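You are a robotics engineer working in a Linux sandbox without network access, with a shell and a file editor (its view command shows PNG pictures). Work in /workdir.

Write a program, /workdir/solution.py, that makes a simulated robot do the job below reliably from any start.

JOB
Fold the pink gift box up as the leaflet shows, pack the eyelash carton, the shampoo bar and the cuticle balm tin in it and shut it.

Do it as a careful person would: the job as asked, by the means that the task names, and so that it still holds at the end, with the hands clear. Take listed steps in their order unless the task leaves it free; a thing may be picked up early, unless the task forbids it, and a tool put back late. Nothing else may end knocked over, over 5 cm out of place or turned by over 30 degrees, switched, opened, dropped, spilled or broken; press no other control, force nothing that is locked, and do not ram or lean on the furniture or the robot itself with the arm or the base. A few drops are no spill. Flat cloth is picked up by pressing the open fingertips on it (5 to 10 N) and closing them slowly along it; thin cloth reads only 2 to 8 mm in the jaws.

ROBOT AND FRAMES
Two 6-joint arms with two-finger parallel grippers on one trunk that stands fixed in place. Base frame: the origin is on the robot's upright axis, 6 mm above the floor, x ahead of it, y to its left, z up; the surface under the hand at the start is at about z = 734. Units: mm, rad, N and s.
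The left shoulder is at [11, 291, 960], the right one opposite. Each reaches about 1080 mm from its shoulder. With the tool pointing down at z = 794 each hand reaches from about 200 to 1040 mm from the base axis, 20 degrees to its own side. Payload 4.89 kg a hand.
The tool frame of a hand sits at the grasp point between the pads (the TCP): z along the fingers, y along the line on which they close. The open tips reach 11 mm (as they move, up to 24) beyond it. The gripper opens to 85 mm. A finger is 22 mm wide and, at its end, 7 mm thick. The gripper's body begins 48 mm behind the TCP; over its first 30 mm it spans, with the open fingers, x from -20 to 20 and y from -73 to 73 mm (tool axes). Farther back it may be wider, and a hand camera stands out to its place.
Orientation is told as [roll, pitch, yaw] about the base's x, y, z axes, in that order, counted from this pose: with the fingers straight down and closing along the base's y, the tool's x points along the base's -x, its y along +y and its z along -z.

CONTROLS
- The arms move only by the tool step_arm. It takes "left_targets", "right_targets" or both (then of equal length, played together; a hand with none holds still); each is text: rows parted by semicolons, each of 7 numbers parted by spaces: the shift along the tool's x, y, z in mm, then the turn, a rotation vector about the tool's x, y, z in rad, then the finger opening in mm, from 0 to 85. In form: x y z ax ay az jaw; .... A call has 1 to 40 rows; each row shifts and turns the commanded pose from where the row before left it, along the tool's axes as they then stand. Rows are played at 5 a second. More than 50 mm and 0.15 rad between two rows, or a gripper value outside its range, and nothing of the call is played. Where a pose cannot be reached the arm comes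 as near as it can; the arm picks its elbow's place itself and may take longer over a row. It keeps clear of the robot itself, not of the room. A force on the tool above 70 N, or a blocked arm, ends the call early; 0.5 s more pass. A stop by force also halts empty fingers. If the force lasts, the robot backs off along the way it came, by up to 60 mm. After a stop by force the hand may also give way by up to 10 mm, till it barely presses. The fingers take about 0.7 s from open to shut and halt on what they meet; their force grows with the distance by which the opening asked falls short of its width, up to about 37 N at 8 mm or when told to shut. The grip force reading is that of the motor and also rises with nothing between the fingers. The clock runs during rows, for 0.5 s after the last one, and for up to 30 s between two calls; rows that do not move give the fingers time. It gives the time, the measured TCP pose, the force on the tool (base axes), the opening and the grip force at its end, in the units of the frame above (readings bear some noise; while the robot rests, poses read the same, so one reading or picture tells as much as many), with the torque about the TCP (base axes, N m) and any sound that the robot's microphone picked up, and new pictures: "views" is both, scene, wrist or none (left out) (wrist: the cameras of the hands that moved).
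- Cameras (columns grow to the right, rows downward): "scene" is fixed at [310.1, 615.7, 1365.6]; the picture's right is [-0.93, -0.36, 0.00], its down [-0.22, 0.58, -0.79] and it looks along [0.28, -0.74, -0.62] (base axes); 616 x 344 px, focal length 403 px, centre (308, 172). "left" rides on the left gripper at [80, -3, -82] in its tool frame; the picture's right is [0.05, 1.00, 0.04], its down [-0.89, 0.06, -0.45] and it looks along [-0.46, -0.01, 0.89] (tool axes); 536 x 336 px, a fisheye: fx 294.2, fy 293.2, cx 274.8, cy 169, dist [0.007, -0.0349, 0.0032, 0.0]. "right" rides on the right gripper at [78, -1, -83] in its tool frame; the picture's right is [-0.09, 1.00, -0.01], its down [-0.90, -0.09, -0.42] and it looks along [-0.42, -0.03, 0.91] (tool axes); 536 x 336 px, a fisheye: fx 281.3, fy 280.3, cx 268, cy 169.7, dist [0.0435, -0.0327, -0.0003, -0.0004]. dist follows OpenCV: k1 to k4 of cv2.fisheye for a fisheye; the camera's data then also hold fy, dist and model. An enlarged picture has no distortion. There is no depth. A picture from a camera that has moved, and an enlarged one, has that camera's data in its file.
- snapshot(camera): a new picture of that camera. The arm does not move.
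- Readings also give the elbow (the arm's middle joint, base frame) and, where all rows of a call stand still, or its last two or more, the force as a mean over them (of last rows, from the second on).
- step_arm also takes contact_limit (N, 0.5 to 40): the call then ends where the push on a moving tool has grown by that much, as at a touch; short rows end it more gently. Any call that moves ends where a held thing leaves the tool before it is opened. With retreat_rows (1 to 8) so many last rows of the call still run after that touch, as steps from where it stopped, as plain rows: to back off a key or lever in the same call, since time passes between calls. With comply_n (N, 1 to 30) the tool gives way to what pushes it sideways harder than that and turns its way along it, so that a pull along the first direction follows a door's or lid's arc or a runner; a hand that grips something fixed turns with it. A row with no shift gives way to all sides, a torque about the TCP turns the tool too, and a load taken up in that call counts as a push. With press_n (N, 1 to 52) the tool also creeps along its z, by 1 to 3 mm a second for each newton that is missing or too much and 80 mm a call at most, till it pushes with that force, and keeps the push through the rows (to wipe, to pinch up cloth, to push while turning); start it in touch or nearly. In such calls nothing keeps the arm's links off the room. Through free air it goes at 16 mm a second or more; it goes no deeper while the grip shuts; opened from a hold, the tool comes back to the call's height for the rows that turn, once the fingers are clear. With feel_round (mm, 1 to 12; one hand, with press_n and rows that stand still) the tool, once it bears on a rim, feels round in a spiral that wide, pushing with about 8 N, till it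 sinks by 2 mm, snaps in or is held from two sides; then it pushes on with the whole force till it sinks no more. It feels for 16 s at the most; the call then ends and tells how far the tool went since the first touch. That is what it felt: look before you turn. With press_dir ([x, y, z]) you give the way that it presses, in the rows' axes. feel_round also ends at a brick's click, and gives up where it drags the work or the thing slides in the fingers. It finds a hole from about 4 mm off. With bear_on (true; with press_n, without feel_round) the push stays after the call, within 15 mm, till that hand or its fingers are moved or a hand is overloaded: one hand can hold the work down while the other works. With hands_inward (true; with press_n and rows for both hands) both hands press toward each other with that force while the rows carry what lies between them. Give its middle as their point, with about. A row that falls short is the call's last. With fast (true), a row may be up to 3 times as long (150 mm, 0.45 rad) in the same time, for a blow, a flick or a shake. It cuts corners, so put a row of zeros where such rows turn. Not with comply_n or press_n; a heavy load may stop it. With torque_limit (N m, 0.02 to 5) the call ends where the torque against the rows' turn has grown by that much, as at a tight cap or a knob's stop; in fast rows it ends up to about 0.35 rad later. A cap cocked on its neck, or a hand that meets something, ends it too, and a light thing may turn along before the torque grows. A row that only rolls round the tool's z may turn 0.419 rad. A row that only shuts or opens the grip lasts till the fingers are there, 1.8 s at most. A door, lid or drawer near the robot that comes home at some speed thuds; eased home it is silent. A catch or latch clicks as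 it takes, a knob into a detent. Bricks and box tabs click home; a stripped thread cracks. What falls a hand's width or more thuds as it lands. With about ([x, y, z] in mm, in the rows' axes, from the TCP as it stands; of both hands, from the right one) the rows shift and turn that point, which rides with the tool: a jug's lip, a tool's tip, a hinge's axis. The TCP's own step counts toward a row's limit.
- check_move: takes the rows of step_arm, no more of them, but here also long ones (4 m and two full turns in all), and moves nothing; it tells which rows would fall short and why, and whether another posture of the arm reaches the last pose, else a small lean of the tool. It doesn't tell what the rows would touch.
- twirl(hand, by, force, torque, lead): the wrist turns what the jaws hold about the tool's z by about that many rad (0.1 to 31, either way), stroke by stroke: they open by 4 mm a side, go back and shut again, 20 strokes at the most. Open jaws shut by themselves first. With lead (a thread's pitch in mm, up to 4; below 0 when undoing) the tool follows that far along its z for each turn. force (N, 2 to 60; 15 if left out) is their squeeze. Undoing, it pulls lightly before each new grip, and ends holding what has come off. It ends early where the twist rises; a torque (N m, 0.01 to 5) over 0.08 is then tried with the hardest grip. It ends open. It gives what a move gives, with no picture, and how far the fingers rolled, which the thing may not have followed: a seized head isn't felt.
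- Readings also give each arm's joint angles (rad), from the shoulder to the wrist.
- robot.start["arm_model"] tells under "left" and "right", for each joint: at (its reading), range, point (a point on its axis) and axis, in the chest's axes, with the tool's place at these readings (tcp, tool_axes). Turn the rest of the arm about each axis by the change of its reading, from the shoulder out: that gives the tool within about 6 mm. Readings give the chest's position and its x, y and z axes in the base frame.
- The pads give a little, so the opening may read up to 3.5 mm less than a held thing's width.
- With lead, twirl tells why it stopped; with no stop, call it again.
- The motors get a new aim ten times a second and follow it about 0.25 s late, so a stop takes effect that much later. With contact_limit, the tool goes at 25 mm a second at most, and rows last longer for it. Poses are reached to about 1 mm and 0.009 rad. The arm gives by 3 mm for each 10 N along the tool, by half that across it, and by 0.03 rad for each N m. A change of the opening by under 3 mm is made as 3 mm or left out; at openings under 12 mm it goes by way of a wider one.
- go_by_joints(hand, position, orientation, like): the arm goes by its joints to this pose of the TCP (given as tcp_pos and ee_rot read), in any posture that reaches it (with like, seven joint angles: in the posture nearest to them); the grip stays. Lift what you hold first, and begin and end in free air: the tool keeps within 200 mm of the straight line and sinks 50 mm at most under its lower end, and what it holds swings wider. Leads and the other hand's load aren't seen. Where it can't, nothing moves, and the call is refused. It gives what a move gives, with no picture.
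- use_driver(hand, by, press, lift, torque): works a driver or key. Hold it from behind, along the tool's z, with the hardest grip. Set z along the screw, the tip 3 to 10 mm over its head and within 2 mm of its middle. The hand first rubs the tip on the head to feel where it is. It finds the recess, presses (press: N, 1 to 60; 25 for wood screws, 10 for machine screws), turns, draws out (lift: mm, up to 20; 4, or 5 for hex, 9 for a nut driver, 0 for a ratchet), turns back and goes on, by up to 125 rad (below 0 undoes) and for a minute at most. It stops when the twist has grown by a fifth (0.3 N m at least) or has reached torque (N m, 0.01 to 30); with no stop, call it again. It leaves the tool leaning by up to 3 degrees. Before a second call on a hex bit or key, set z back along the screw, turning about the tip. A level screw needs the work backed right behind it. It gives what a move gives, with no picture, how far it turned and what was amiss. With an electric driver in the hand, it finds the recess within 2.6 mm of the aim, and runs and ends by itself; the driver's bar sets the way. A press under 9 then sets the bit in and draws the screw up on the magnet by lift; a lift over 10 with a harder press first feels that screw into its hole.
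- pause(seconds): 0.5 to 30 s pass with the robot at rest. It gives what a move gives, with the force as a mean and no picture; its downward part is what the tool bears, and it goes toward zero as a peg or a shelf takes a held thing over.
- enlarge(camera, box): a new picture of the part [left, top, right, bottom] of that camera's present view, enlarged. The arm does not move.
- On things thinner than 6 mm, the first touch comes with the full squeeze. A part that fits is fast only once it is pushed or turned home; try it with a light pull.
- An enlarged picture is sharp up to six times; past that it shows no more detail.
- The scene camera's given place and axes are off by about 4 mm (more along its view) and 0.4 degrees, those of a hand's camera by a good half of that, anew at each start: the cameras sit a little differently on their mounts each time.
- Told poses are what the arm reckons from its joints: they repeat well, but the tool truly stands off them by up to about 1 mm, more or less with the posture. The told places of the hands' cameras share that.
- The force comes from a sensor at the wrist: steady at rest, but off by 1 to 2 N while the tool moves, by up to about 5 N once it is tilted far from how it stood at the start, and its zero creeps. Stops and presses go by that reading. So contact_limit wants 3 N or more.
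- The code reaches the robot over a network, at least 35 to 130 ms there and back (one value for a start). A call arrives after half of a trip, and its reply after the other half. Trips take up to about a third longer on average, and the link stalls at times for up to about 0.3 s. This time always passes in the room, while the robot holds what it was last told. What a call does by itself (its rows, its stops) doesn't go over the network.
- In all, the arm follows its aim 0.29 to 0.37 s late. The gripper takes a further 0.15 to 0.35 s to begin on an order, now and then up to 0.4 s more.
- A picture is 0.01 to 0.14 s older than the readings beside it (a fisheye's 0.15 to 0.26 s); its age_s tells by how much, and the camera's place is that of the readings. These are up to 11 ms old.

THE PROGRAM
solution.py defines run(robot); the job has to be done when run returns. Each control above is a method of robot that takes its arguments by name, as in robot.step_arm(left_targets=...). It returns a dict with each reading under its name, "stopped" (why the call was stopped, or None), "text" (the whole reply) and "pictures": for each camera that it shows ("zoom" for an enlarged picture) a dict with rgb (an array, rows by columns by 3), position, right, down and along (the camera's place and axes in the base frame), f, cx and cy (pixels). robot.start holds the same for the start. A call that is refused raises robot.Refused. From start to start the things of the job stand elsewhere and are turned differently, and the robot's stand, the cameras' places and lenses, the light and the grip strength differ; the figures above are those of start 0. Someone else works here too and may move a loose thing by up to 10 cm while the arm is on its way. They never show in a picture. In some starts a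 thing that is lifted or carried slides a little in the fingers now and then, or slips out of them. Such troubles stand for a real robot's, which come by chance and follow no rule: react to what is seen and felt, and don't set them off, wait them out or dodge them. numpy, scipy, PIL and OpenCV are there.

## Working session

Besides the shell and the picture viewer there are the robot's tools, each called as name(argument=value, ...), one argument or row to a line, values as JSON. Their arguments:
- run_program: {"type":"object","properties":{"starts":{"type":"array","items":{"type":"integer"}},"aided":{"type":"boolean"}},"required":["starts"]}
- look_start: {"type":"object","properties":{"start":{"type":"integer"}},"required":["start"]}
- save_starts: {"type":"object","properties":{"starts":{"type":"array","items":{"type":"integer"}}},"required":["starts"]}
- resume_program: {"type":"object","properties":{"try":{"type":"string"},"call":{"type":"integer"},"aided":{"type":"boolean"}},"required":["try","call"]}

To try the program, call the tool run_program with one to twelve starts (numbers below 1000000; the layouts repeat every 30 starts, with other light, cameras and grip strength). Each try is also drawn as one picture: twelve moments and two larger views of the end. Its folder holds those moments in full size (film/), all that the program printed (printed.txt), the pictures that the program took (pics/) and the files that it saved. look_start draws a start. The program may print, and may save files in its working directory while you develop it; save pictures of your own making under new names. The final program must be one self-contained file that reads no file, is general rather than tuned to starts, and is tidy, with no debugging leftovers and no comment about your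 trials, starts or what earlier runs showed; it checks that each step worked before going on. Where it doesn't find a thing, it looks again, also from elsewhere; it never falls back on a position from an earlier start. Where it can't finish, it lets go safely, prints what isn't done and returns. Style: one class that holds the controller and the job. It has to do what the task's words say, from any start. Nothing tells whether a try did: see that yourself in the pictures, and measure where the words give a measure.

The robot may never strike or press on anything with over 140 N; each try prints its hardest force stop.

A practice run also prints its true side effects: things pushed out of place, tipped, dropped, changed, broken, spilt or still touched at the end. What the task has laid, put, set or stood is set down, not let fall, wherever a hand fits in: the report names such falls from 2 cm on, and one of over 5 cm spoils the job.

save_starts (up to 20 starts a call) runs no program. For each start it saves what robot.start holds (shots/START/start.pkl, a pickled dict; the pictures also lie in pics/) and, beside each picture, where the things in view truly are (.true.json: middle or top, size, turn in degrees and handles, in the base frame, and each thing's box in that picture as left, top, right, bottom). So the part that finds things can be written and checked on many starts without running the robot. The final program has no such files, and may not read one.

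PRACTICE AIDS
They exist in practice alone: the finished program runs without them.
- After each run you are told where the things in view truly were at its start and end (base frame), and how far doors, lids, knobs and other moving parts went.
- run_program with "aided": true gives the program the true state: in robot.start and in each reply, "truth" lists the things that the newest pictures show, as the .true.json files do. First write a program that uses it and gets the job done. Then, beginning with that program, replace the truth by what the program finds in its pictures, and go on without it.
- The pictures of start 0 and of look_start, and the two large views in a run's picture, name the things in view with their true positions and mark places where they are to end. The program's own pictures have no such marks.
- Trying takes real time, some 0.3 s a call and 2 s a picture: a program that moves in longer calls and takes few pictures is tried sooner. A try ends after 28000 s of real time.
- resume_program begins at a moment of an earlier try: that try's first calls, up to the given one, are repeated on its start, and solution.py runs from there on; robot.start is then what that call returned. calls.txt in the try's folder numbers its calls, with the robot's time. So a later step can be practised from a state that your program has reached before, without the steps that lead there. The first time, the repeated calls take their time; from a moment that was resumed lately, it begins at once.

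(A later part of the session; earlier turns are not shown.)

```bash
cd /workdir && ls runs/056_start10062 | head -20; tail -80 runs/056_start10062/log.txt
```

```text
calls.txt
film
film.png
h355.pkl
h405.pkl
h451.pkl
heads.txt
k020.pkl
k032.pkl
k053.pkl
k066.pkl
k079.pkl
k089.pkl
k103.pkl
k115.pkl
k129.pkl
k141.pkl
k164.pkl
k176.pkl
k195.pkl
[20] ERR(-2,0,0)  z -0.1
[32] ERR(-2,1,0)  [53] bw=86/86 l=10/10 lbe/-12 rbe/-12
[66] bw/81 [79] fw=18/20
[89] fw=86/86 lfe/-12 rfe/-12
[103] rbe=84/85 rfe=88/89 fw/81
[115]  [129] lbe=86/87 lfe=89/90
[141]  [164] ERR(-2,0,0) row=43/43 riw=17/14 bw/85 fw/84
[176] row=47/50 rwt=55/52 riw=29/28

  ![186] heard: click, click @lock_side+23
[195] ERR(-2,0,0) row=90/90 rwt=90/80 riw=90/99 l/7 rbe/90
[210] bw/88 riw/87 rwt/93 [226] low=44/0 liw=15/14
[238] low=49/90 lwt=53/54 liw=26/23

  ![248] heard: click, click @lock_side+23
[257] low=90/90 lwt=90/80 liw=90/99 lbe/90
[271] fw/89 liw/86 lwt/93 [287] llw=91/91 bw/91 l/12
[299] ERR(-2,0,0)  [315] ERR(-2,0,0) rlw=90/92 l/7
[327] l=-30/-26 tf=58/56

shampoo spot280=1.39 spot280=1.57 spot220=1.29 spot4=1.29 [343] err [-1.8  0.8  0.1 -1.2] pick True w0.9 f17.7 over1 /2,z-7 spot60=1.87 in (11,-15) ('(15,-13,12)', 0, 0) [373] ERR(-2,0,0)  spot60=1.92 in (13,-38) ('(15,-37,12)', 0, 0) 
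cuticle spot220=0.60 spot4=0.56 [393] err [-1.4  0.8 -0.  -3.7] pick True w3.1 f21.2 over-2 /1,z-8 spot60=0.69 in (12,35) ('(15,36,11)', 88, 0) [423] ERR(-2,0,0)  
eyelash spot220=1.09 spot4=1.54 [439] err [-1.5  0.8  0.5 -0.3] pick True w-0.5 f8.1 over1 /1,z-6 spot60=1.24 in (-1,6) ('(0,8,29)', 89, 3) [469]  [485] l=55/54 tf=45/46
[497]  [513] l=56/54 tf=43/45
[529] l=56/54 tf=43/45
Stopped: the card did not stay folded. Not done: shutting the box.
```

```bash
cd /workdir && cat src/a_base.py
```

```text
"""Folds the pink gift box, packs the three goods in it and shuts it.

The box frame has its origin on the table under the middle of the box floor, X toward
the lid, Y to the left and Z up. A hand, or a side of the box, is +1 (left) or -1 (right);
an end of the box is +1 (back) or -1 (front). Lengths are in mm and angles in degrees.
"""
import re

import cv2
import numpy as np
from scipy.optimize import least_squares
from scipy.spatial.transform import Rotation

HAND = {1: 'left', -1: 'right'}
DOWN = np.diag([-1.0, 1.0, -1.0])
MOUNTS = [('mount', s, k) for s in HAND for k in range(6)]
BACK, FRONT = ('wall', 1), ('wall', -1)
TABLE_HEIGHT = 734
CARD = 2.8
EAR_BENT_BACK = -80
LID_CREASE = np.array([55, 0, 60.4])
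OUT_OF_THE_BOX = [(-10, 0, 50), (-40, 0, 70), (-50, 40, 130)]


def sin(angle):
    return np.sin(np.radians(angle))


def cos(angle):
    return np.cos(np.radians(angle))


def bearing(x, y):
    return np.degrees(np.arctan2(y, x))


def wrapped(angle, period=360):
    return (angle + period / 2) % period - period / 2


def unit(vector):
    return vector / np.linalg.norm(vector, axis=-1, keepdims=True)


def turn(axis, angle):
    return Rotation.from_euler(axis, angle, degrees=True).as_matrix()


def tip_length(jaw):
    """How far the fingertips reach beyond the TCP at this opening."""
    return 24 + 57.15 * (np.sqrt(1 - (sin(-5.9) + jaw / 114.3) ** 2) - cos(5.9))


def blank_panels():
    """The flat blank: {panel: (parent, a point of its crease, the crease's axis, convex outline)}."""
    def whole(half):
        return half + [(x, -y) for x, y in half[::-1]]

    panels = {'floor': (None, (0, 0), (0, 0), whole([(-54, 93.2), (54, 93.2)]))}
    for end in (1, -1):
        panels['wall', end] = ('floor', (54 * end, 0), (0, -end), whole([(54 * end, 90), (112.7 * end, 90)]))
    panels['lid'] = (('wall', 1), (113, 0), (0, -1), whole([(113, 82), (217.6, 82)]))
    panels['tuck'] = ('lid', (217.6, 0), (0, -1), whole([(217.6, 77), (252, 77), (264.5, 71.5), (270.7, 58)]))
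    for s in HAND:
        def flap(parent, y, outline, end=1):
            return parent, (0, s * y), (s, 0), np.array(outline) * [end, s]

        for end in (1, -1):
            panels['ear', s, end] = flap(('wall', end), 90,
                                         [(57, 90), (57, 136), (61, 139.5), (95, 139.5), (109, 115), (110, 90)], end)
        panels['outer', s] = flap('floor', 93.2, [(-55.5, 93.2), (55.5, 93.2), (55.5, 152.3), (-55.5, 152.3)])
        panels['top', s] = flap(('outer', s), 152.3, [(-51.5, 152.3), (51.5, 152.3), (51.5, 159.2), (-51.5, 159.2)])
        panels['inner', s] = flap(('top', s), 159.2, [(-51.5, 159.2), (51.5, 159.2), (48.5, 217), (-48.5, 217)])
        for end in (1, -1):
            panels['tab', s, end] = flap(('inner', s), 217, [(19, 217), (38, 217), (37, 220), (20, 220)], end)
        panels['wing', s] = flap('lid', 82, [(116, 82), (119, 93), (125, 104), (135, 114), (147, 123), (161, 132),
                                             (194, 132), (211.5, 82)])
    return panels


PANELS = blank_panels()


def panel_edges():
    """The panels' sides as half planes, and points along them: (panel, x, y, outward x, outward y, is a cut edge)."""
    sides, points = np.zeros((len(PANELS), 8, 3)), []
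    for index, (panel, (_, _, _, outline)) in enumerate(PANELS.items()):
        corners = np.array(outline, float)
        creases = [(np.array(point), np.abs(axis[::-1])) for key, (parent, point, axis, _) in PANELS.items()
                   if parent and panel in (key, parent) and key[0] != 'tab']
        for side, (a, b) in enumerate(zip(corners, np.roll(corners, -1, axis=0))):
            outward = unit((b - a)[::-1] * [1, -1])
            outward *= np.sign(outward @ (a - corners.mean(axis=0)))
            sides[index, side] = [*outward, -outward @ a]
            cut = all(abs((a - point) @ across) + abs((b - point) @ across) > 1 for point, across in creases)
            count, bulge = round(np.linalg.norm(b - a) / 7), outward * (0.6 if cut else 1.9)
            points += [(index, *a + (b - a) * (k + 0.5) / count + bulge, *outward, cut) for k in range(count)]
    return sides, np.array(points)


SIDES, EDGES = panel_edges()


def panel_frames(state):
    """For each panel, the turn and the shift that take it from the flat blank into the base frame."""
    folds = Rotation.from_rotvec([np.radians(state[panel]) * np.array([*axis, 0])
                                  for panel, (_, _, axis, _) in PANELS.items()]).as_matrix()
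    frames = {None: (turn('z', state['yaw']), place_of(state) + [0, 0, CARD / 2])}
    for fold, (panel, (parent, point, _, _)) in zip(folds, PANELS.items()):
        rot, shift = frames[parent]
        frames[panel] = rot @ fold, shift + (rot - rot @ fold)[:, :2] @ point
    return [np.array([frames[panel][part] for panel in PANELS]) for part in (0, 1)]


def box_outline(state, eye, in_sight=False):
    """Points round the card's faces that are turned to the eye; with `in_sight`, also the
    directions along and out of the outline there, and which of the points show as an edge."""
    rots, shifts = panel_frames(state)
    owner = EDGES[:, 0].astype(int)
    eyes = np.einsum('pji,pj->pi', rots, eye - shifts)
    flat = np.c_[EDGES[:, 1:3], np.sign(eyes[owner, 2]) * CARD / 2]
    points = np.einsum('nij,nj->ni', rots[owner], flat) + shifts[owner]
    if not in_sight:
        return points

    def card_met(ends):
        rays = (ends - eye) @ rots
        share = -eyes[:, 2:] / (rays[..., 2] + 1e-9)
        met = eyes[:, None] + rays * share[..., None] + [0, 0, 1]
        return np.where((SIDES @ met.transpose(0, 2, 1)).max(axis=1) < 1, share, np.inf).min(axis=0)

    outward = np.einsum('nij,nj->ni', rots[owner, :, :2], EDGES[:, 3:5])
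    along, sight = np.cross(rots[owner, :, 2], outward), unit(points - eye)
    aside = unit(np.cross(along, sight))
    aside *= np.sign(np.sum(aside * outward, axis=1, keepdims=True))
    shows_its_cut = EDGES[:, 5] * np.sum(outward * sight, axis=1) < -0.4
    return points, along, aside, (card_met(points) > 1) & (shows_its_cut | np.isinf(card_met(points + 2.5 * aside)))


def place_of(state):
    return np.array([state['x'], state['y'], state['z']])


def camera(state, picture):
    """The place and the axes of a picture's camera, put right by what is known of its mount."""
    axes = np.array([picture['right'], picture['down'], picture['along']], float).T
    mount = np.array([state.get(('mount', picture.get('hand'), k), 0.0) for k in range(6)])
    return picture['position'] + axes @ mount[:3], axes @ cv2.Rodrigues(mount[3:] / 500)[0]


def project(state, picture, points):
    eye, axes = camera(state, picture)
    seen = (points - eye) @ axes
    flat = seen[..., :2] / np.maximum(seen[..., 2:], 1)
    if 'dist' in picture:
        radius = np.linalg.norm(flat, axis=-1, keepdims=True) + 1e-9
        angle = np.arctan(radius)
        flat = flat * angle * np.polyval([*picture['dist'][::-1], 1], angle ** 2) / radius
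    return flat * [picture['f'], picture.get('fy', picture['f'])] + [picture['cx'], picture['cy']]


def sample(image, pixels, outside=0.0):
    return cv2.remap(image, np.clip(pixels, -9, 9999).astype(np.float32), None, cv2.INTER_LINEAR,
                     borderValue=(outside,) * 3)


def pinkness(rgb):
    return rgb @ np.float32([0.35, -1, 0.65]) / (rgb.mean(axis=-1) + 25)


def pink_edges(_, rgb):
    """How steeply the pink ends, along strips of colours (strip, side by side, outward, rgb)."""
    return -np.gradient(pinkness(rgb.mean(axis=1)), axis=1) / 0.012


def find_edges(state, picture, reach):
    """Looks for an outline within `reach` pixels: gives the points' numbers, their normals, how far
    out along these the edges lie, and how many points should have shown."""
    points, along, aside, shown = state['outline'](state, camera(state, picture)[0], True)
    pixels = project(state, picture, points)
    shown &= np.all((pixels > 4) & (pixels < np.array(picture['rgb'].shape[1::-1]) - 5), axis=1)
    numbers = np.flatnonzero(shown)
    if not len(numbers):
        return numbers, np.zeros((0, 2)), np.zeros(0), 0
    crowded = np.linalg.norm(pixels[numbers, None] - pixels[numbers], axis=2) < 4
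    numbers = numbers[~np.tril(crowded, -2).any(axis=1)]
    pixels = pixels[numbers]
    tangent = unit(project(state, picture, (points + along)[numbers]) - pixels)
    normal = tangent[:, ::-1] * [1, -1]
    normal *= np.sign(np.sum(normal * (project(state, picture, (points + aside)[numbers]) - pixels), axis=1))[:, None]
    steps = np.arange(-reach - 2, reach + 3)
    strips = (pixels[:, None, None] + tangent[:, None, None] * np.array([-2, 0, 2])[:, None, None]
              + normal[:, None, None] * steps[:, None])
    colours = sample(picture['smooth'], strips.reshape(len(numbers), -1, 2))
    profile = state['contrast'](state, colours.reshape(len(numbers), 3, -1, 3))
    before, here, after = profile[:, 1:-3], profile[:, 2:-2], profile[:, 3:-1]
    peaks = np.where((here > 1) & (here >= before) & (here > after), here / (1 + (steps[2:-2] / reach) ** 2), 0)
    found = np.flatnonzero(peaks.max(axis=1) > 0)
    best = found, peaks[found].argmax(axis=1)
    offset = best[1] - reach + (after - before)[best] / (2 * (2 * here - before - after)[best])
    return numbers[found], normal[found], np.sum(pixels * normal, axis=1)[found] + offset, len(numbers)


def agreement(state, pictures):
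    """How many points of an outline lie on an edge in the pictures, and how many should."""
    edges = [find_edges(state, picture, 2) for picture in pictures]
    return np.array([(len(numbers), due) for numbers, _, _, due in edges]).sum(axis=0)


def is_seen(state, pictures, share=0.5):
    hits, due = agreement(state, pictures)
    return hits > max(share * due, 20)


def fit(state, pictures, spread, reaches):
    """The state whose outline lies best on the pictures' edges; `spread` tells how far each value may be off."""
    def moved(steps):
        return {**state, **{key: state[key] + step * spread[key] for key, step in zip(spread, steps)}}

    def misses(steps):
        trial, parts = moved(steps), [2 * steps]
        for picture, (numbers, normal, distance, _) in zip(pictures, edges):
            pixels = project(trial, picture, state['outline'](trial, camera(trial, picture)[0])[numbers])
            miss = np.sum(pixels * normal, axis=1) - distance
            parts.append(np.sign(miss) * reach / 4 * np.sqrt(np.log1p((4 * miss / reach) ** 2)))
        return np.concatenate(parts)

    steps = np.zeros(len(spread))
    for reach in reaches:
        edges = [find_edges(moved(steps), picture, reach) for picture in pictures]
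        steps = least_squares(misses, steps, method='lm', ftol=1e-3).x
    return moved(steps)


def search(state, pictures, span, swing, step):
    """The box's likeliest place within `span` and `swing`: pink just inside its outline, none just outside."""
    line = np.arange(-span, span + 1, step)
    shifts = np.stack(np.meshgrid(line, line, 0), axis=-1).reshape(-1, 1, 3)
    yaws = state['yaw'] + np.arange(-swing, swing + 1, step / 3)
    scores = np.zeros((len(yaws), len(shifts)))
    for picture in pictures:
        pink = cv2.GaussianBlur(pinkness(picture['smooth']), (0, 0), 1.5)
        for score, yaw in zip(scores, yaws):
            points, _, aside, shown = box_outline({**state, 'yaw': yaw}, camera(state, picture)[0], True)
            inside, outside = (sample(pink, project(state, picture, (points + way * aside)[shown][::3] + shifts), np.nan)
                               for way in (-0.7 * step, 0.7 * step))
            score += np.nansum(np.clip((inside - outside) / 0.04, -1, 1), axis=1)
    yaw, shift = np.unravel_index(scores.argmax(), scores.shape)
    return {**state, 'x': state['x'] + shifts[shift, 0, 0], 'y': state['y'] + shifts[shift, 0, 1], 'yaw': yaws[yaw]}


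def teal(rgb):
    return (rgb[..., 1] - rgb[..., 0] - np.abs(rgb[..., 2] - rgb[..., 1]) / 2) / (rgb.mean(axis=-1) + 25) / 0.35


def dark(rgb):
    return -np.log(rgb.mean(axis=-1) + 25)


BAR = dict(name='shampoo bar', round=False, length=70, width=48, height=19, bevel=0.7,
           colour=teal, likeness=0.9, likeness_in_box=1.0, room=7, squeeze=8)
TIN = dict(name='cuticle balm tin', round=True, length=49, width=49, height=17, bevel=2.2,
           colour=None, likeness=0.4, likeness_in_box=0.48, room=20, squeeze=8)
CARTON = dict(name='eyelash carton', round=False, length=96, width=46, height=16, bevel=0.6,
              colour=dark, likeness=0.75, likeness_in_box=0.6, room=14, squeeze=3.3)
ITEM_SPREAD = {'x': 5, 'y': 5, 'z': 3, 'heading': 8, 'length': 5, 'width': 3, 'height': 1.5}


def item_edges(item, rgb):
    """As pink_edges, for one of the goods."""
    slope = -np.gradient((item['colour'] or dark)(rgb.mean(axis=1)), axis=1)
    return slope / 0.04 if item['colour'] else np.abs(slope) / 0.015


def item_outline(item, eye, in_sight=False):
    """As box_outline, for a block or a round tin that lies flat."""
    if item['round']:
        outward = np.c_[cos(np.arange(40) * 9), sin(np.arange(40) * 9), np.zeros(40)]
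        points = outward * item['width'] / 2
    else:
        outward = np.repeat([[1, 0, 0], [0, 1, 0], [-1, 0, 0], [0, -1, 0]], 10, axis=0)
        points = outward + outward[:, [1, 0, 2]] * np.tile(np.linspace(-0.8, 0.8, 10), 4)[:, None]
        points = points * [item['length'] / 2, item['width'] / 2, 0]
    rot = turn('z', item['heading'])
    points, outward = (points - item['bevel'] * outward) @ rot.T + place_of(item), outward @ rot.T
    points[np.sum(outward * (points - eye), axis=1) > 0, 2] += item['height']
    return (points, np.cross([0, 0, 1], outward), outward, np.ones(40, bool)) if in_sight else points


def edge_directions(image, faint):
    """The direction of the edges in an image, whatever their sign and strength, as two channels."""
    down, right = np.gradient(image)
    return np.dstack([right ** 2 - down ** 2, 2 * right * down]) / (right ** 2 + down ** 2 + faint ** 2)[..., None]


def spot(item, pictures, span):
    """Where within `span` the pictures, laid on the plane of an item's top, are most like it; and how much."""
    line = np.arange(-span - 76, span + 77, 2.0)
    plane = np.dstack(np.meshgrid(line, line, item['height'])) + place_of(item)
    evidence = 0
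    for picture in pictures:
        top = sample(picture['smooth'], project(item, picture, plane), np.nan)
        colour = np.gradient(item['colour'](top) if item['colour'] else np.zeros(top.shape[:2]))
        steps = np.dstack(colour) / (np.hypot(*colour)[..., None] + 0.15)
        evidence = evidence + np.nan_to_num(np.dstack([edge_directions(dark(top), 0.02), steps])) / len(pictures)
    best, found = -np.inf, item
    grid = np.dstack(np.meshgrid(line[:77] + span, line[:77] + span))
    for heading in [0] if item['round'] else range(0, 180, 9):
        if item['round']:
            beyond = np.linalg.norm(grid, axis=2) - item['width'] / 2 + 2
        else:
            beyond = (np.abs(grid @ turn('z', heading)[:2, :2]) - [item['length'] / 2, item['width'] / 2]).max(axis=2)
        band = np.exp(-(beyond / 4) ** 2)[..., None]
        model = np.dstack([edge_directions(beyond, 0.1), *np.gradient(-beyond)])
        _, score, _, (x, y) = cv2.minMaxLoc(cv2.matchTemplate(np.float32(evidence), np.float32(model * band / band.sum()),
                                                              cv2.TM_CCORR))
        if score > best:
            best, found = score, {**item, 'x': item['x'] + 2 * x - span, 'y': item['y'] + 2 * y - span, 'heading': heading}
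    return found, best


class GiftBoxJob:
    def __init__(self, robot):
        self.robot = robot
        self.reading = dict(robot.start)
        self.aim = {s: self.pose(s) for s in HAND}
        self.jaw = {s: float(np.clip(self.width(s), 0, 85)) for s in HAND}
        self.zero = {s: np.zeros(3) for s in HAND}
        self.holding = None
        self.pinned = {}
        self.way_out = {}
        self.known = dict.fromkeys([*PANELS, *MOUNTS, 'x', 'y', 'z', 'yaw'], 0.0)
        self.known.update(outline=box_outline, contrast=pink_edges)
        self.hints = []
        self.stopped_at = None
        self.clicks = 0

    @property
    def origin(self):
        return place_of(self.known)

    @property
    def axes(self):
        return turn('z', self.known['yaw'])

    # ---- readings and poses ----

    def note(self, reply):
        self.reading.update(reply)
        self.clicks += ''.join(re.findall(r'heard:.*', reply.get('text', ''))).count('click')
        return reply

    def pose(self, s):
        rot = Rotation.from_euler('xyz', self.reading[HAND[s] + '_ee_rot']).as_matrix()
        return np.array(self.reading[HAND[s] + '_tcp_pos'], float), rot @ DOWN

    def width(self, s):
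        return self.reading[HAND[s] + '_gripper_width']

    def force(self, s):
        """The force on a hand, in box axes."""
        return self.axes.T @ np.array(self.reading[HAND[s] + '_contact_force'], float)

    def to_base(self, s, point):
        """A point of the box frame, its Y counted toward side s, in the base frame."""
        return self.origin + self.axes @ (np.array(point, float) * [1, s, 1])

    def to_box(self, s, point):
        return self.axes.T @ (point - self.origin) * [1, s, 1]

    def tip(self, s, pad=0):
        """Where the fingertips are in the box frame, Y counted toward the hand's side."""
        place, rot = self.pose(s)
        return self.to_box(s, place + rot @ [0, s * pad * self.jaw[s] / 2, tip_length(self.jaw[s])])

    @staticmethod
    def shoulder(s):
        return np.array([60.0, 420.0 * s, 960.0])

    def from_shoulder(self, s, point):
        return np.linalg.norm((point - self.shoulder(s))[:2])

    def posture(self, s, place, rot):
        """For a pose: how much farther the arm could stretch, and how far its last joint is rolled."""
        wrist = place - 242 * rot[:, 2] - self.shoulder(s)
        swing = bearing(*wrist[:2]) + s * np.degrees(np.arcsin(min(1, 133 / np.hypot(*wrist[:2]))))
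        across = np.array([-sin(swing), cos(swing), 0])
        link = unit(np.cross(rot[:, 2], across))
        spare = 817 - np.linalg.norm(wrist - 100 * link + 133 * s * across)
        return spare, bearing(link @ -rot[:, 0], link @ rot[:, 1])

    def reachable(self, s, point, rot, jaw=0, pad=0):
        """The pose with the fingertips at a point, leaned and rolled no more than the arm needs."""
        offset = np.array([0, s * pad * jaw / 2, tip_length(jaw)])
        for _ in range(70):
            spare, roll = self.posture(s, point - rot @ offset, rot)
            if spare < 8:
                axis = unit(np.cross((self.shoulder(s) - point + 266 * rot[:, 2]) * [1, 1, 0], rot[:, 2]))
                rot = Rotation.from_rotvec(axis * np.radians(0.5)).as_matrix() @ rot
            elif abs(roll) > 171:
                rot = rot @ turn('z', -np.sign(roll))
            else:
                break
        return point - rot @ offset, rot, jaw

    def at(self, s, point, out=0, back=0, spin=0, jaw=0, pad=0):
        """The pose of hand s with its fingertips at a point of the box frame.

        Y and the angles are mirrored for the right hand. The wrist leans `out` to the hand's own
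        side and `back` to the front of the box. At `spin` 0 the hand's camera is at the front, at
        -90 on the outside. `pad` (+1, -1) puts the edge of one pad at the point.
        """
        rot = self.axes @ turn('x', -s * out) @ turn('y', -back) @ turn('z', s * spin) @ DOWN
        return self.reachable(s, self.to_base(s, point), rot, jaw, pad)

    def shifted(self, s, shift, jaw=None):
        """The aim of a hand, shifted in the box frame (Y toward the hand's side)."""
        place, rot = self.aim[s]
        jaw = self.jaw[s] if jaw is None else jaw
        return self.reachable(s, place + rot[:, 2] * tip_length(jaw) + self.to_base(s, shift) - self.origin, rot, jaw)

    # ---- motion ----

    def wait(self, seconds):
        self.note(self.robot.pause(seconds=seconds))

    def go(self, s, *poses, step=35, tries=4, **options):
        """Moves a hand through (place, rot, jaw) poses; tells whether it got to the last one.

        A call that ends because card slid off the fingers, or a row fell short, is taken up again.
        """
        self.pinned.pop(s, None)
        rows, (was, was_rot) = [], self.aim[s]
        for place, rot, jaw in poses:
            twist = Rotation.from_matrix(was_rot.T @ rot).as_rotvec()
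            count = int(np.ceil(max(1, np.linalg.norm(place - was) / step, np.linalg.norm(twist) / 0.14) - 1e-6))
            for share in np.arange(1, count + 1) / count:
                rows.append((was + (place - was) * share, was_rot @ Rotation.from_rotvec(twist * share).as_matrix(), jaw))
            was, was_rot = place, rot
        for first in range(0, len(rows), 40):
            reply = self.play(s, rows[first:first + 40], **options)
            if reply['stopped'] and -s in self.pinned:
                self.play(-s, [self.pinned[-s]])
            if reply['stopped'] and 'left the tool' not in reply['stopped']:
                return False
            if reply['stopped'] or 'short by' in reply['text']:
                row = re.search(r'row (\d+)', reply['stopped'] or reply['text'])
                rest = rows[min(first + (int(row.group(1)) if row else 40), len(rows) - 1):]
                return tries > 1 and self.go(s, *rest, step=step, tries=tries - 1, **options)
        return True

    def play(self, s, rows, **options):
        """One call of step_arm through poses that lie a row apart."""
        lines = []
        for place, rot, jaw in rows:
            was, was_rot = self.aim[s]
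            numbers = [*was_rot.T @ (place - was), *Rotation.from_matrix(was_rot.T @ rot).as_rotvec(), jaw]
            lines.append(' '.join('%.5f' % number for number in numbers))
            self.aim[s], self.jaw[s] = (place, rot), jaw
        reply = self.note(self.robot.step_arm(**{HAND[s] + '_targets': ';'.join(lines)}, **options))
        if reply['stopped']:
            self.stopped_at = self.pose(s)[0]
            self.aim = {hand: self.pose(hand) for hand in HAND}
        elif 'short by' in reply['text']:
            self.aim[s] = self.pose(s)
        return reply

    def stand_aside(self, s):
        """Lets go of the box and waits on the hand's own side of it, clear of the other arm's shoulder."""
        for y in range(200, 401, 20):
            if self.from_shoulder(-s, self.to_base(s, (-40, y, 0))) > 350:
                break
        self.go(s, *self.way_out.pop(s, []), self.at(s, (-40, y, 130), 25, 10, -45))

    def press(self, s, way, push):
        """Comes down along a way that ends 10 mm over the card, and keeps bearing on it."""
        self.go(s, *way)
        self.way_out[s] = way[::-1]
        free = self.force(s)[2]
        self.go(s, self.shifted(s, (0, 0, -18)), step=5)
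        for _ in range(3):
            missing = push - (self.force(s)[2] - free)
            if missing < 3:
                break
            self.go(s, self.shifted(s, (0, 0, -min(missing / 2.6, 7))), step=5)
        self.pinned[s] = (*self.aim[s], self.jaw[s])

    def hold_floor(self, s, x=3, y=25, out=28, back=7, spin=-90, push=30):
        """Pins the box floor to the table with the shut fingers."""
        def pose(x, y, z):
            return self.at(s, (x, y, z), out, back, spin)

        touch = CARD + np.abs(pose(x, y, 0)[1][2, :2]) @ [11, 4.7]
        self.go(s, *self.way_out.pop(s, [])[:2])
        self.press(s, [pose(min(x, -15), y + 35, 110), pose(x, y, 30), pose(x, y, touch + 10)], push)

    def hold_by_back_wall(self, s):
        """Pins the floor clear of the front wall's swing; the hand leans on the lid only once the box is fast."""
        self.hold_floor(s, 25, 3, 37, 24, 0, 36)
        place, rot = self.aim[s]
        self.go(s, self.at(s, self.to_box(s, place + rot[:, 2] * tip_length(0)) - [0, 0, 2], 37, 9))
        self.pinned[s] = (*self.aim[s], 0)

    def hold_rim(self, s):
        """Holds the box down by the top of the side wall on the hand's own side."""
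        def pose(y, z):
            return self.at(s, (-15, y, z), 26, 12, -90)

        self.press(s, [pose(125, 110), pose(99, 85), pose(99, 70)], 24)

    def slide_clear(self):
        """Slides a box that lies close under a shoulder back to where its lid lay, to leave both arms room."""
        s = self.nearer_hand(0, 0)
        way = min(470 - self.from_shoulder(s, self.origin), 110)
        if way > 20:
            self.pinned.clear()
            self.swap(s, self.hold_floor)
            self.go(s, self.shifted(s, (way, 0, 0)), step=4)
            self.known['x'], self.known['y'], _ = self.to_base(s, (way - 6, 0, 0))
            self.way_out[s] = [self.shifted(s, (-6, 0, 25)), self.shifted(s, (-25, 35, 120))]
```

```bash
cd /workdir && cat src/b_see.py src/c_fold.py
```

```text
    # ---- seeing ----

    @staticmethod
    def smoothed(picture, s=None):
        return {**picture, 'hand': s, 'smooth': cv2.GaussianBlur(np.float32(picture['rgb']), (0, 0), 1)}

    def picture(self, s):
        """A picture without distortion from a hand's camera, once the hand has come to rest."""
        self.wait(0.5)
        return self.smoothed(self.note(self.robot.enlarge(camera=HAND[s], box=[100, 0, 436, 336]))['pictures']['zoom'], s)

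    def easiest_heading(self, s, target):
        return bearing(*(target - self.shoulder(s))[:2])

    def look_at(self, s, target, heading, slant, distance):
        """A picture of a point (base frame), looking along a heading and by `slant` off the vertical."""
        easiest = self.easiest_heading(s, target)
        heading = easiest - s * np.clip(s * wrapped(easiest - heading), s * (easiest - bearing(*target[:2])), 140)
        for _ in range(60):
            rot = turn('z', heading) @ turn('y', 17 - slant) @ DOWN
            eye = target - distance * (turn('z', heading) @ [sin(slant), 0, -cos(slant)])
            place = eye - rot @ [79, 0, -82]
            if self.posture(s, place, rot)[0] > 25 and self.from_shoulder(-s, eye) > 330:
                break
            heading += np.clip(easiest - heading, -3, 3)
            slant += 0.3
        self.go(s, (place, rot, 85))
        return self.picture(s)

    def look_at_box(self, s, azimuths=(0, 50)):
        """Pictures of the box, from as near its front as the other arm allows round to the hand's side."""
        first = max(25, s * wrapped(self.known['yaw'] - bearing(*self.origin[:2])) + 8)
        return [self.look_at(s, self.to_base(s, (10, 20, 65)), self.known['yaw'] - s * (first + azimuth), 45, 370)
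                for azimuth in azimuths]

    def find_blank(self):
        """Finds the flat blank, and by its outline how the hands' cameras sit on their mounts."""
        spread = {'x': 20, 'y': 20, 'z': 15, 'yaw': 5}
        pictures = [self.smoothed(picture) for picture in self.robot.start['pictures'].values()]
        for ahead in (None, 500, 700):
            if ahead:
                pictures = [self.look_at(s, np.array([ahead, 240 * s, TABLE_HEIGHT]), 0, 30, 550) for s in HAND]
                pictures.append(self.smoothed(self.robot.snapshot(camera='scene')['pictures']['scene']))
            state = search({**self.known, 'x': 600, 'y': 0, 'z': TABLE_HEIGHT}, pictures, 575, 180, 25)
            state = fit(search(state, pictures, 30, 12, 10), pictures, spread, (10, 6))
            if not is_seen(state, pictures, 0.3):
                continue
            self.known, close = state, []
            for s in HAND:
                target = self.to_base(s, (50, 0, 0))
                close += [self.look_at(s, target, self.easiest_heading(s, target) - s * azimuth, slant, 400)
                          for azimuth, slant in ((-30, 40), (30, 20), (90, 40))]
                self.stand_aside(s)
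            state = fit(fit(state, close, spread, (14, 7)), close, {**spread, **dict.fromkeys(MOUNTS, 2.5)}, (7, 4, 3))
            if all(is_seen(state, [picture], 0.4) for picture in close):
                self.known = state
                return
        raise RuntimeError('the flat box was not found')

    def inspect(self, s, *steps):
        """Sees where the box is and how far some steps, each {panel: the angle it should bring}, have come.

        Each panel is sought between that angle and its last known one. A box that has slid is no longer held.
        """
        def merit(trial):
            hits, due = agreement(trial, pictures)
            return hits - 0.6 * due

        for azimuths, span in (((0, 50), 0), ((70, 20), 120), ((0, 40, 80), 200)):
            pictures = self.look_at_box(s, azimuths)
            state = {**self.known, **{panel: angle for step in steps for panel, angle in step.items()}}
            if span:
                state = search(state, pictures, span, 45, 10)
            for step in steps or [{}]:
                spread = {'x': 6, 'y': 6, 'yaw': 3, BACK: 3, FRONT: 3, 'lid': 6, **dict.fromkeys(step, 15)}
                trials = [fit({**state, **{panel: angle + short * (self.known[panel] - angle)
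                                           for panel, angle in step.items()}}, pictures, spread, (14, 8, 4))
                          for short in np.linspace(0, 1, 5 if step else 1)]
                state = max(trials, key=lambda trial: merit(trial) + 5 * (trial is trials[0]))
            if is_seen(state, pictures):
                held, self.known = self.tip(-s), state
                if np.linalg.norm(self.tip(-s) - held) > 10:
                    self.pinned.clear()
                return
        raise RuntimeError('the box was lost from sight')

    def item_at(self, kind, place):
        """One of the goods at its usual size, standing on a place."""
        return {**{key: self.known[key] for key in MOUNTS}, 'heading': 0, **kind, **dict(zip('xyz', place)),
                'outline': item_outline, 'contrast': item_edges}

    def grip_heading(self, s, item):
        """Of the headings along an item, the one that suits the arm best."""
        easiest = self.easiest_heading(s, place_of(item))
        return easiest if item['round'] else easiest + wrapped(item['heading'] - easiest, 180)

    def likely_places(self, s, kind):
        """Where an item may lie: where goods were last seen or lost, then where it seems to show from high above."""
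        yield from self.hints[::-1][:2]
        for aside in (400, 200, 600):
            glimpses = []
            for ahead in (540, 780):
                target = np.array([ahead, self.known['y'] + s * aside, self.known['z'] + 6])
                picture = self.look_at(s, target, self.easiest_heading(s, target), 25, 540)
                glimpses.append(spot(self.item_at(kind, target), [picture], 280))
            for item, likeness in sorted(glimpses, key=lambda glimpse: -glimpse[1]):
                if likeness > 0.75 * kind['likeness'] and self.within_reach(s, item):
                    yield place_of(item)

    def within_reach(self, s, item):
        """Whether the hand could take an item from where it seems to lie."""
        in_box = np.all(np.abs(self.to_box(s, place_of(item))[:2]) < (60, 100))
        return not in_box and 250 < self.from_shoulder(s, place_of(item)) < 1030

    def find_item(self, s, kind):
        """One of the goods, as measured in pictures from three sides, or None."""
        for x, y, _ in self.likely_places(s, kind):
            target = np.array([x, y, self.known['z'] + 6])
            heading = self.easiest_heading(s, target)
            pictures = [self.look_at(s, target, heading + azimuth, 35, 330) for azimuth in (55, -55)]
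            item, likeness = spot(self.item_at(kind, target), pictures, 220)
            if likeness < 0.75 * kind['likeness'] or not self.within_reach(s, item):
                continue
            if np.linalg.norm(place_of(item) - target) > 100:
                pictures = [self.look_at(s, place_of(item), heading + azimuth, 35, 330) for azimuth in (-55, 55)]
            pictures.append(self.look_at(s, place_of(item) + [0, 0, 9], self.grip_heading(s, item), 25, 230))
            item = fit(item, pictures, ITEM_SPREAD, (10, 6, 3))
            if is_seen(item, pictures, 0.7) and spot(item, pictures, 4)[1] > kind['likeness']:
                self.hints.append(place_of(item))
                return item
        return None

    # ---- folding ----

    def feel_table(self, s, pose_at, pad):
        """The height to aim at for the fingertip to bear lightly on the table under pose_at(z)."""
        self.go(s, pose_at(10))
        self.zero[s] = self.force(s)
        self.go(s, pose_at(-8), step=2, contact_limit=4)
        return self.tip(s, pad)[2] - 2

    def bear_on_edge(self, s, pose_at, outward, past, push):
        """Sets a pad against a flap's edge; gives how far past it pose_at(past) has to aim."""
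        self.go(s, pose_at(-4), pose_at(past), step=3)
        for _ in range(3):
            missing = push - (self.force(s) - self.zero[s]) @ outward
            if missing < 1:
                break
            past += min(missing / 1.5, 3)
            self.go(s, pose_at(past))
        return past

    def lift_back_wall(self, s):
        """Rubs the lid up off the table by a wing's edge, then pulls the back wall up by it."""
        def edge(past, z, a=0):
            radius = 93.3 - past
            return self.at(s, (113 + radius * cos(a), 97 - 0.15 * past, z + radius * sin(a)), 0, 0.8 * a - 5, -73, 50, 1)

        def fork(a, away=0):
            radius = np.interp(a, [0, 30, 60], [143, 135, 130]) + away
            return self.at(s, (54 + radius * cos(a), 100, max(6, radius * sin(a))), 8,
                           np.interp(a, [20, 60], [-8, -20]), -80, 85, 1)

        self.go(s, self.at(s, (130, 130, 130), 0, 5, -73, 50), edge(-10, 40))
        table = self.feel_table(s, lambda z: edge(-10, z), 1)
        past = self.bear_on_edge(s, lambda past: edge(past, table), [1, 0, 0], 7, 10.5)
        self.go(s, *(edge(past, table, a) for a in [*range(1, 10), *range(10, 51, 2)]))
        self.go(s, edge(-12, table, 50), fork(20, 28), fork(0, 16), step=20)
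        self.go(s, *map(fork, range(0, 126, 5)), step=12)
        self.go(s, fork(110, 5), fork(100, 45), self.at(s, (60, 200, 180), 8, -5, -80, 85, 1), step=20)

    def crease_back_wall(self, s):
        """Bends the wall far over and waits, so that it springs back to upright."""
        def push(a):
            return self.at(s, (59 + 50 * cos(a), 35, 5 + 50 * sin(a)), 30, -10, -90)

        self.go(s, self.at(s, (60, 210, 130), 10, 10, -90), self.at(s, (165, 170, 70), 10, 0, -90),
                self.at(s, (165, 35, 50), 30, -10, -90))
        self.go(s, *map(push, range(80, 141, 10)), push(152), step=12)
        self.wait(6)
        self.go(s, *map(push, range(130, 79, -10)), self.at(s, (140, 35, 60), 30, -10, -90), step=15)
        self.go(s, self.at(s, (140, 200, 110), 15, 0, -90))
        self.stand_aside(s)

    def raise_back_wall(self, s):
        if self.known[BACK] < 50:
            self.lift_back_wall(s)
        self.crease_back_wall(s)

    def lift_front_wall(self, s):
        def edge(past, z, a=0):
            return self.at(s, (-54 - 58.4 * cos(a) - 1.4 * sin(a) + past, 25, z + 58.4 * sin(a)), 0, 5, -90, 50, -1)

        self.go(s, self.at(s, (-110, 100, 150), 0, 5, -90, 50), edge(-10, 60))
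        table = self.feel_table(s, lambda z: edge(-10, z), -1)
        past = self.bear_on_edge(s, lambda past: edge(past, table), [-1, 0, 0], 10, 14)
        self.go(s, *(edge(past, table, a) for a in [*range(1, 20), *range(20, 50, 2)]))
        self.go(s, edge(-12, 45), edge(-12, 80), step=15)

    def crease_front_wall(self, s):
        def push(a):
            return self.at(s, (-65 - 48 * cos(a), 55, 2 + 48 * sin(a)), 25)

        self.go(s, self.at(s, (-135, 55, 80), 25), self.at(s, (-135, 55, 7), 25), step=20)
        self.go(s, *map(push, range(10, 141, 10)), push(153), step=10)
        self.wait(6)
        self.go(s, *map(push, range(120, 49, -10)), self.at(s, (-110, 55, 40), 25), self.at(s, (-110, 100, 110), 25))

    def fold_ear(self, s, end):
        """Folds an ear in, far enough for it to spring back to square."""
        def pose(x, y, z, out, back=10):
            return self.at(s, (end * x, y, z), out if end > 0 else 35, back if end > 0 else 0)

        def round_ear(radius, angle, z, out):
            return pose(55 - radius * sin(angle), 90 + radius * cos(angle), z, out)

        behind = min(self.known['ear', s, end], -14) - 32
        self.go(s, pose(10, 175, 60, 35), round_ear(85, -23, 25, 35), round_ear(80, behind / 2 - 8, 24, 36),
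                round_ear(72, behind + 12, 21, 41), round_ear(49, behind, 18, 48))
        self.go(s, round_ear(43, behind / 2 - 8, 18, 50), pose(66, 127, 18, 51), pose(48, 124, 18, 51),
                pose(33, 113, 16, 51), pose(25, 96, 14, 45), pose(24, 58, 14, 45, 15), step=8)
        self.wait(6)
        self.go(s, pose(24, 110, 14, 45), pose(10, 160, 30, 35), step=15)

    def nudge_walls(self, s):
        """Pushes the back and front walls upright: only then does a side wall close over their ears."""
        for end in (1, -1):
            def pose(x, y, out=45):
                return self.at(s, (end * x, y, 35), out if end > 0 else 25)

            self.go(s, pose(10, 175, 30), pose(88, 170, 30), pose(88, 75))
            self.go(s, pose(65.5, 75), pose(80, 75), step=5)
            self.go(s, pose(88, 75), pose(88, 170, 30))

    def lift_side_edge(self, s):
        def edge(past, z, a=0):
            return self.at(s, (0, 159.2 + (57.8 - past) * cos(a), z + (57.8 - past) * sin(a)), 5, 0, 0, 50, 1)

        self.go(s, edge(-10, 50))
        table = self.feel_table(s, lambda z: edge(-10, z), 1)
        past = self.bear_on_edge(s, lambda past: edge(past, table), [0, s, 0], 7, 11)
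        self.go(s, *(edge(past, table, a) for a in [*range(1, 10), *range(10, 52, 2)]))
        self.go(s, edge(-15, 55), step=15)

    def raise_side(self, s):
        def fork(a, away=0):
            radius = np.interp(a, [0, 30, 60], [118, 111, 106]) + away
            return self.at(s, (0, 93.2 + radius * cos(a), max(4, radius * sin(a))), 20, min(0.4 * a, 18), 0, 50, 1)

        if self.known['outer', s] + self.known['inner', s] < 10:
            self.lift_side_edge(s)
        self.go(s, fork(20, 30), fork(0, 18), step=20)
        self.go(s, *map(fork, range(0, 106, 5)), step=10)
        self.go(s, *map(fork, range(100, 49, -10)), fork(50, 50), step=20)

    def crease_side(self, s):
        """Bends the inner wall over the ears; the fingertip slides away from the top, so both creases there bend."""
        def pose(y, z, out=0):
            return self.at(s, (0, y, z), out, 14)

        self.go(s, pose(205, 140, 15), pose(215, 100, 20), pose(200, 60, 28))
        self.go(s, pose(160, 62, 28), pose(130, 75, 22), pose(110, 80, 15), pose(90, 80, 10), step=8)
        self.go(s, pose(76, 77, 8), pose(66, 68, 6), pose(59, 54, 4), pose(56, 41), pose(56, 31), step=5)
        self.wait(3)
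        self.go(s, pose(55, 55, 4), pose(58, 75, 8), pose(80, 120, 15), step=8)
        self.go(s, pose(170, 130, 20))

    def lock_side(self, s):
        """The outer finger sets the side wall upright, the inner one rolls it in.

        Leaning the shut jaws out lifts the tabs over the floor; leaning them in draws the tabs into their slots.
        """
        def outer(y, z, out, jaw):
            return self.at(s, (0, y, z), out, 14, 0, jaw, 1)

        def inner(y, z, out=0):
            return self.at(s, (0, y, z), out, 14, 0, (98 - y) / cos(out), -1)

        def pinch(jaw, out=0):
            return self.at(s, (0, 95.5 - self.width(s) / 2, 20), out, 14, 0, jaw)

        self.go(s, outer(205, 120, 20, 45), outer(195, 20, 28, 45))
        self.go(s, outer(140, 22, 42, 45), outer(126, 37, 45, 45), outer(112, 46, 43, 52), outer(96, 49, 37, 60), step=6)
        self.go(s, inner(45, 72, 30), inner(43, 54, 20), inner(51, 34, 8), inner(64, 24), inner(73, 22), step=5)
        for jaw in (21, 16, 10, 0):
            self.go(s, pinch(jaw))
        for out in (8, 12, 15):
            if self.width(s) > 12:
                self.go(s, pinch(0, out / 2), pinch(0, out))
                self.go(s, pinch(0, out / 2), pinch(0))
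        self.go(s, pinch(0, -4), pinch(0, -8))
        self.go(s, pinch(30, -8))
        self.go(s, self.at(s, (0, 90, 25), 0, 14, 0, 30), self.at(s, (0, 90, 85), 0, 14, 0, 30), step=15)
        self.go(s, self.at(s, (-30, 130, 120), 10, 14, 0, 30))

    def seat_side(self, s):
        """Presses a locked side wall home."""
        def pose(z):
            return self.at(s, (0, 86, z), 0, 14)

        self.go(s, pose(85))
        self.go(s, pose(70), pose(49), step=4)
        self.go(s, pose(85), self.at(s, (-30, 130, 120), 10, 14))
```

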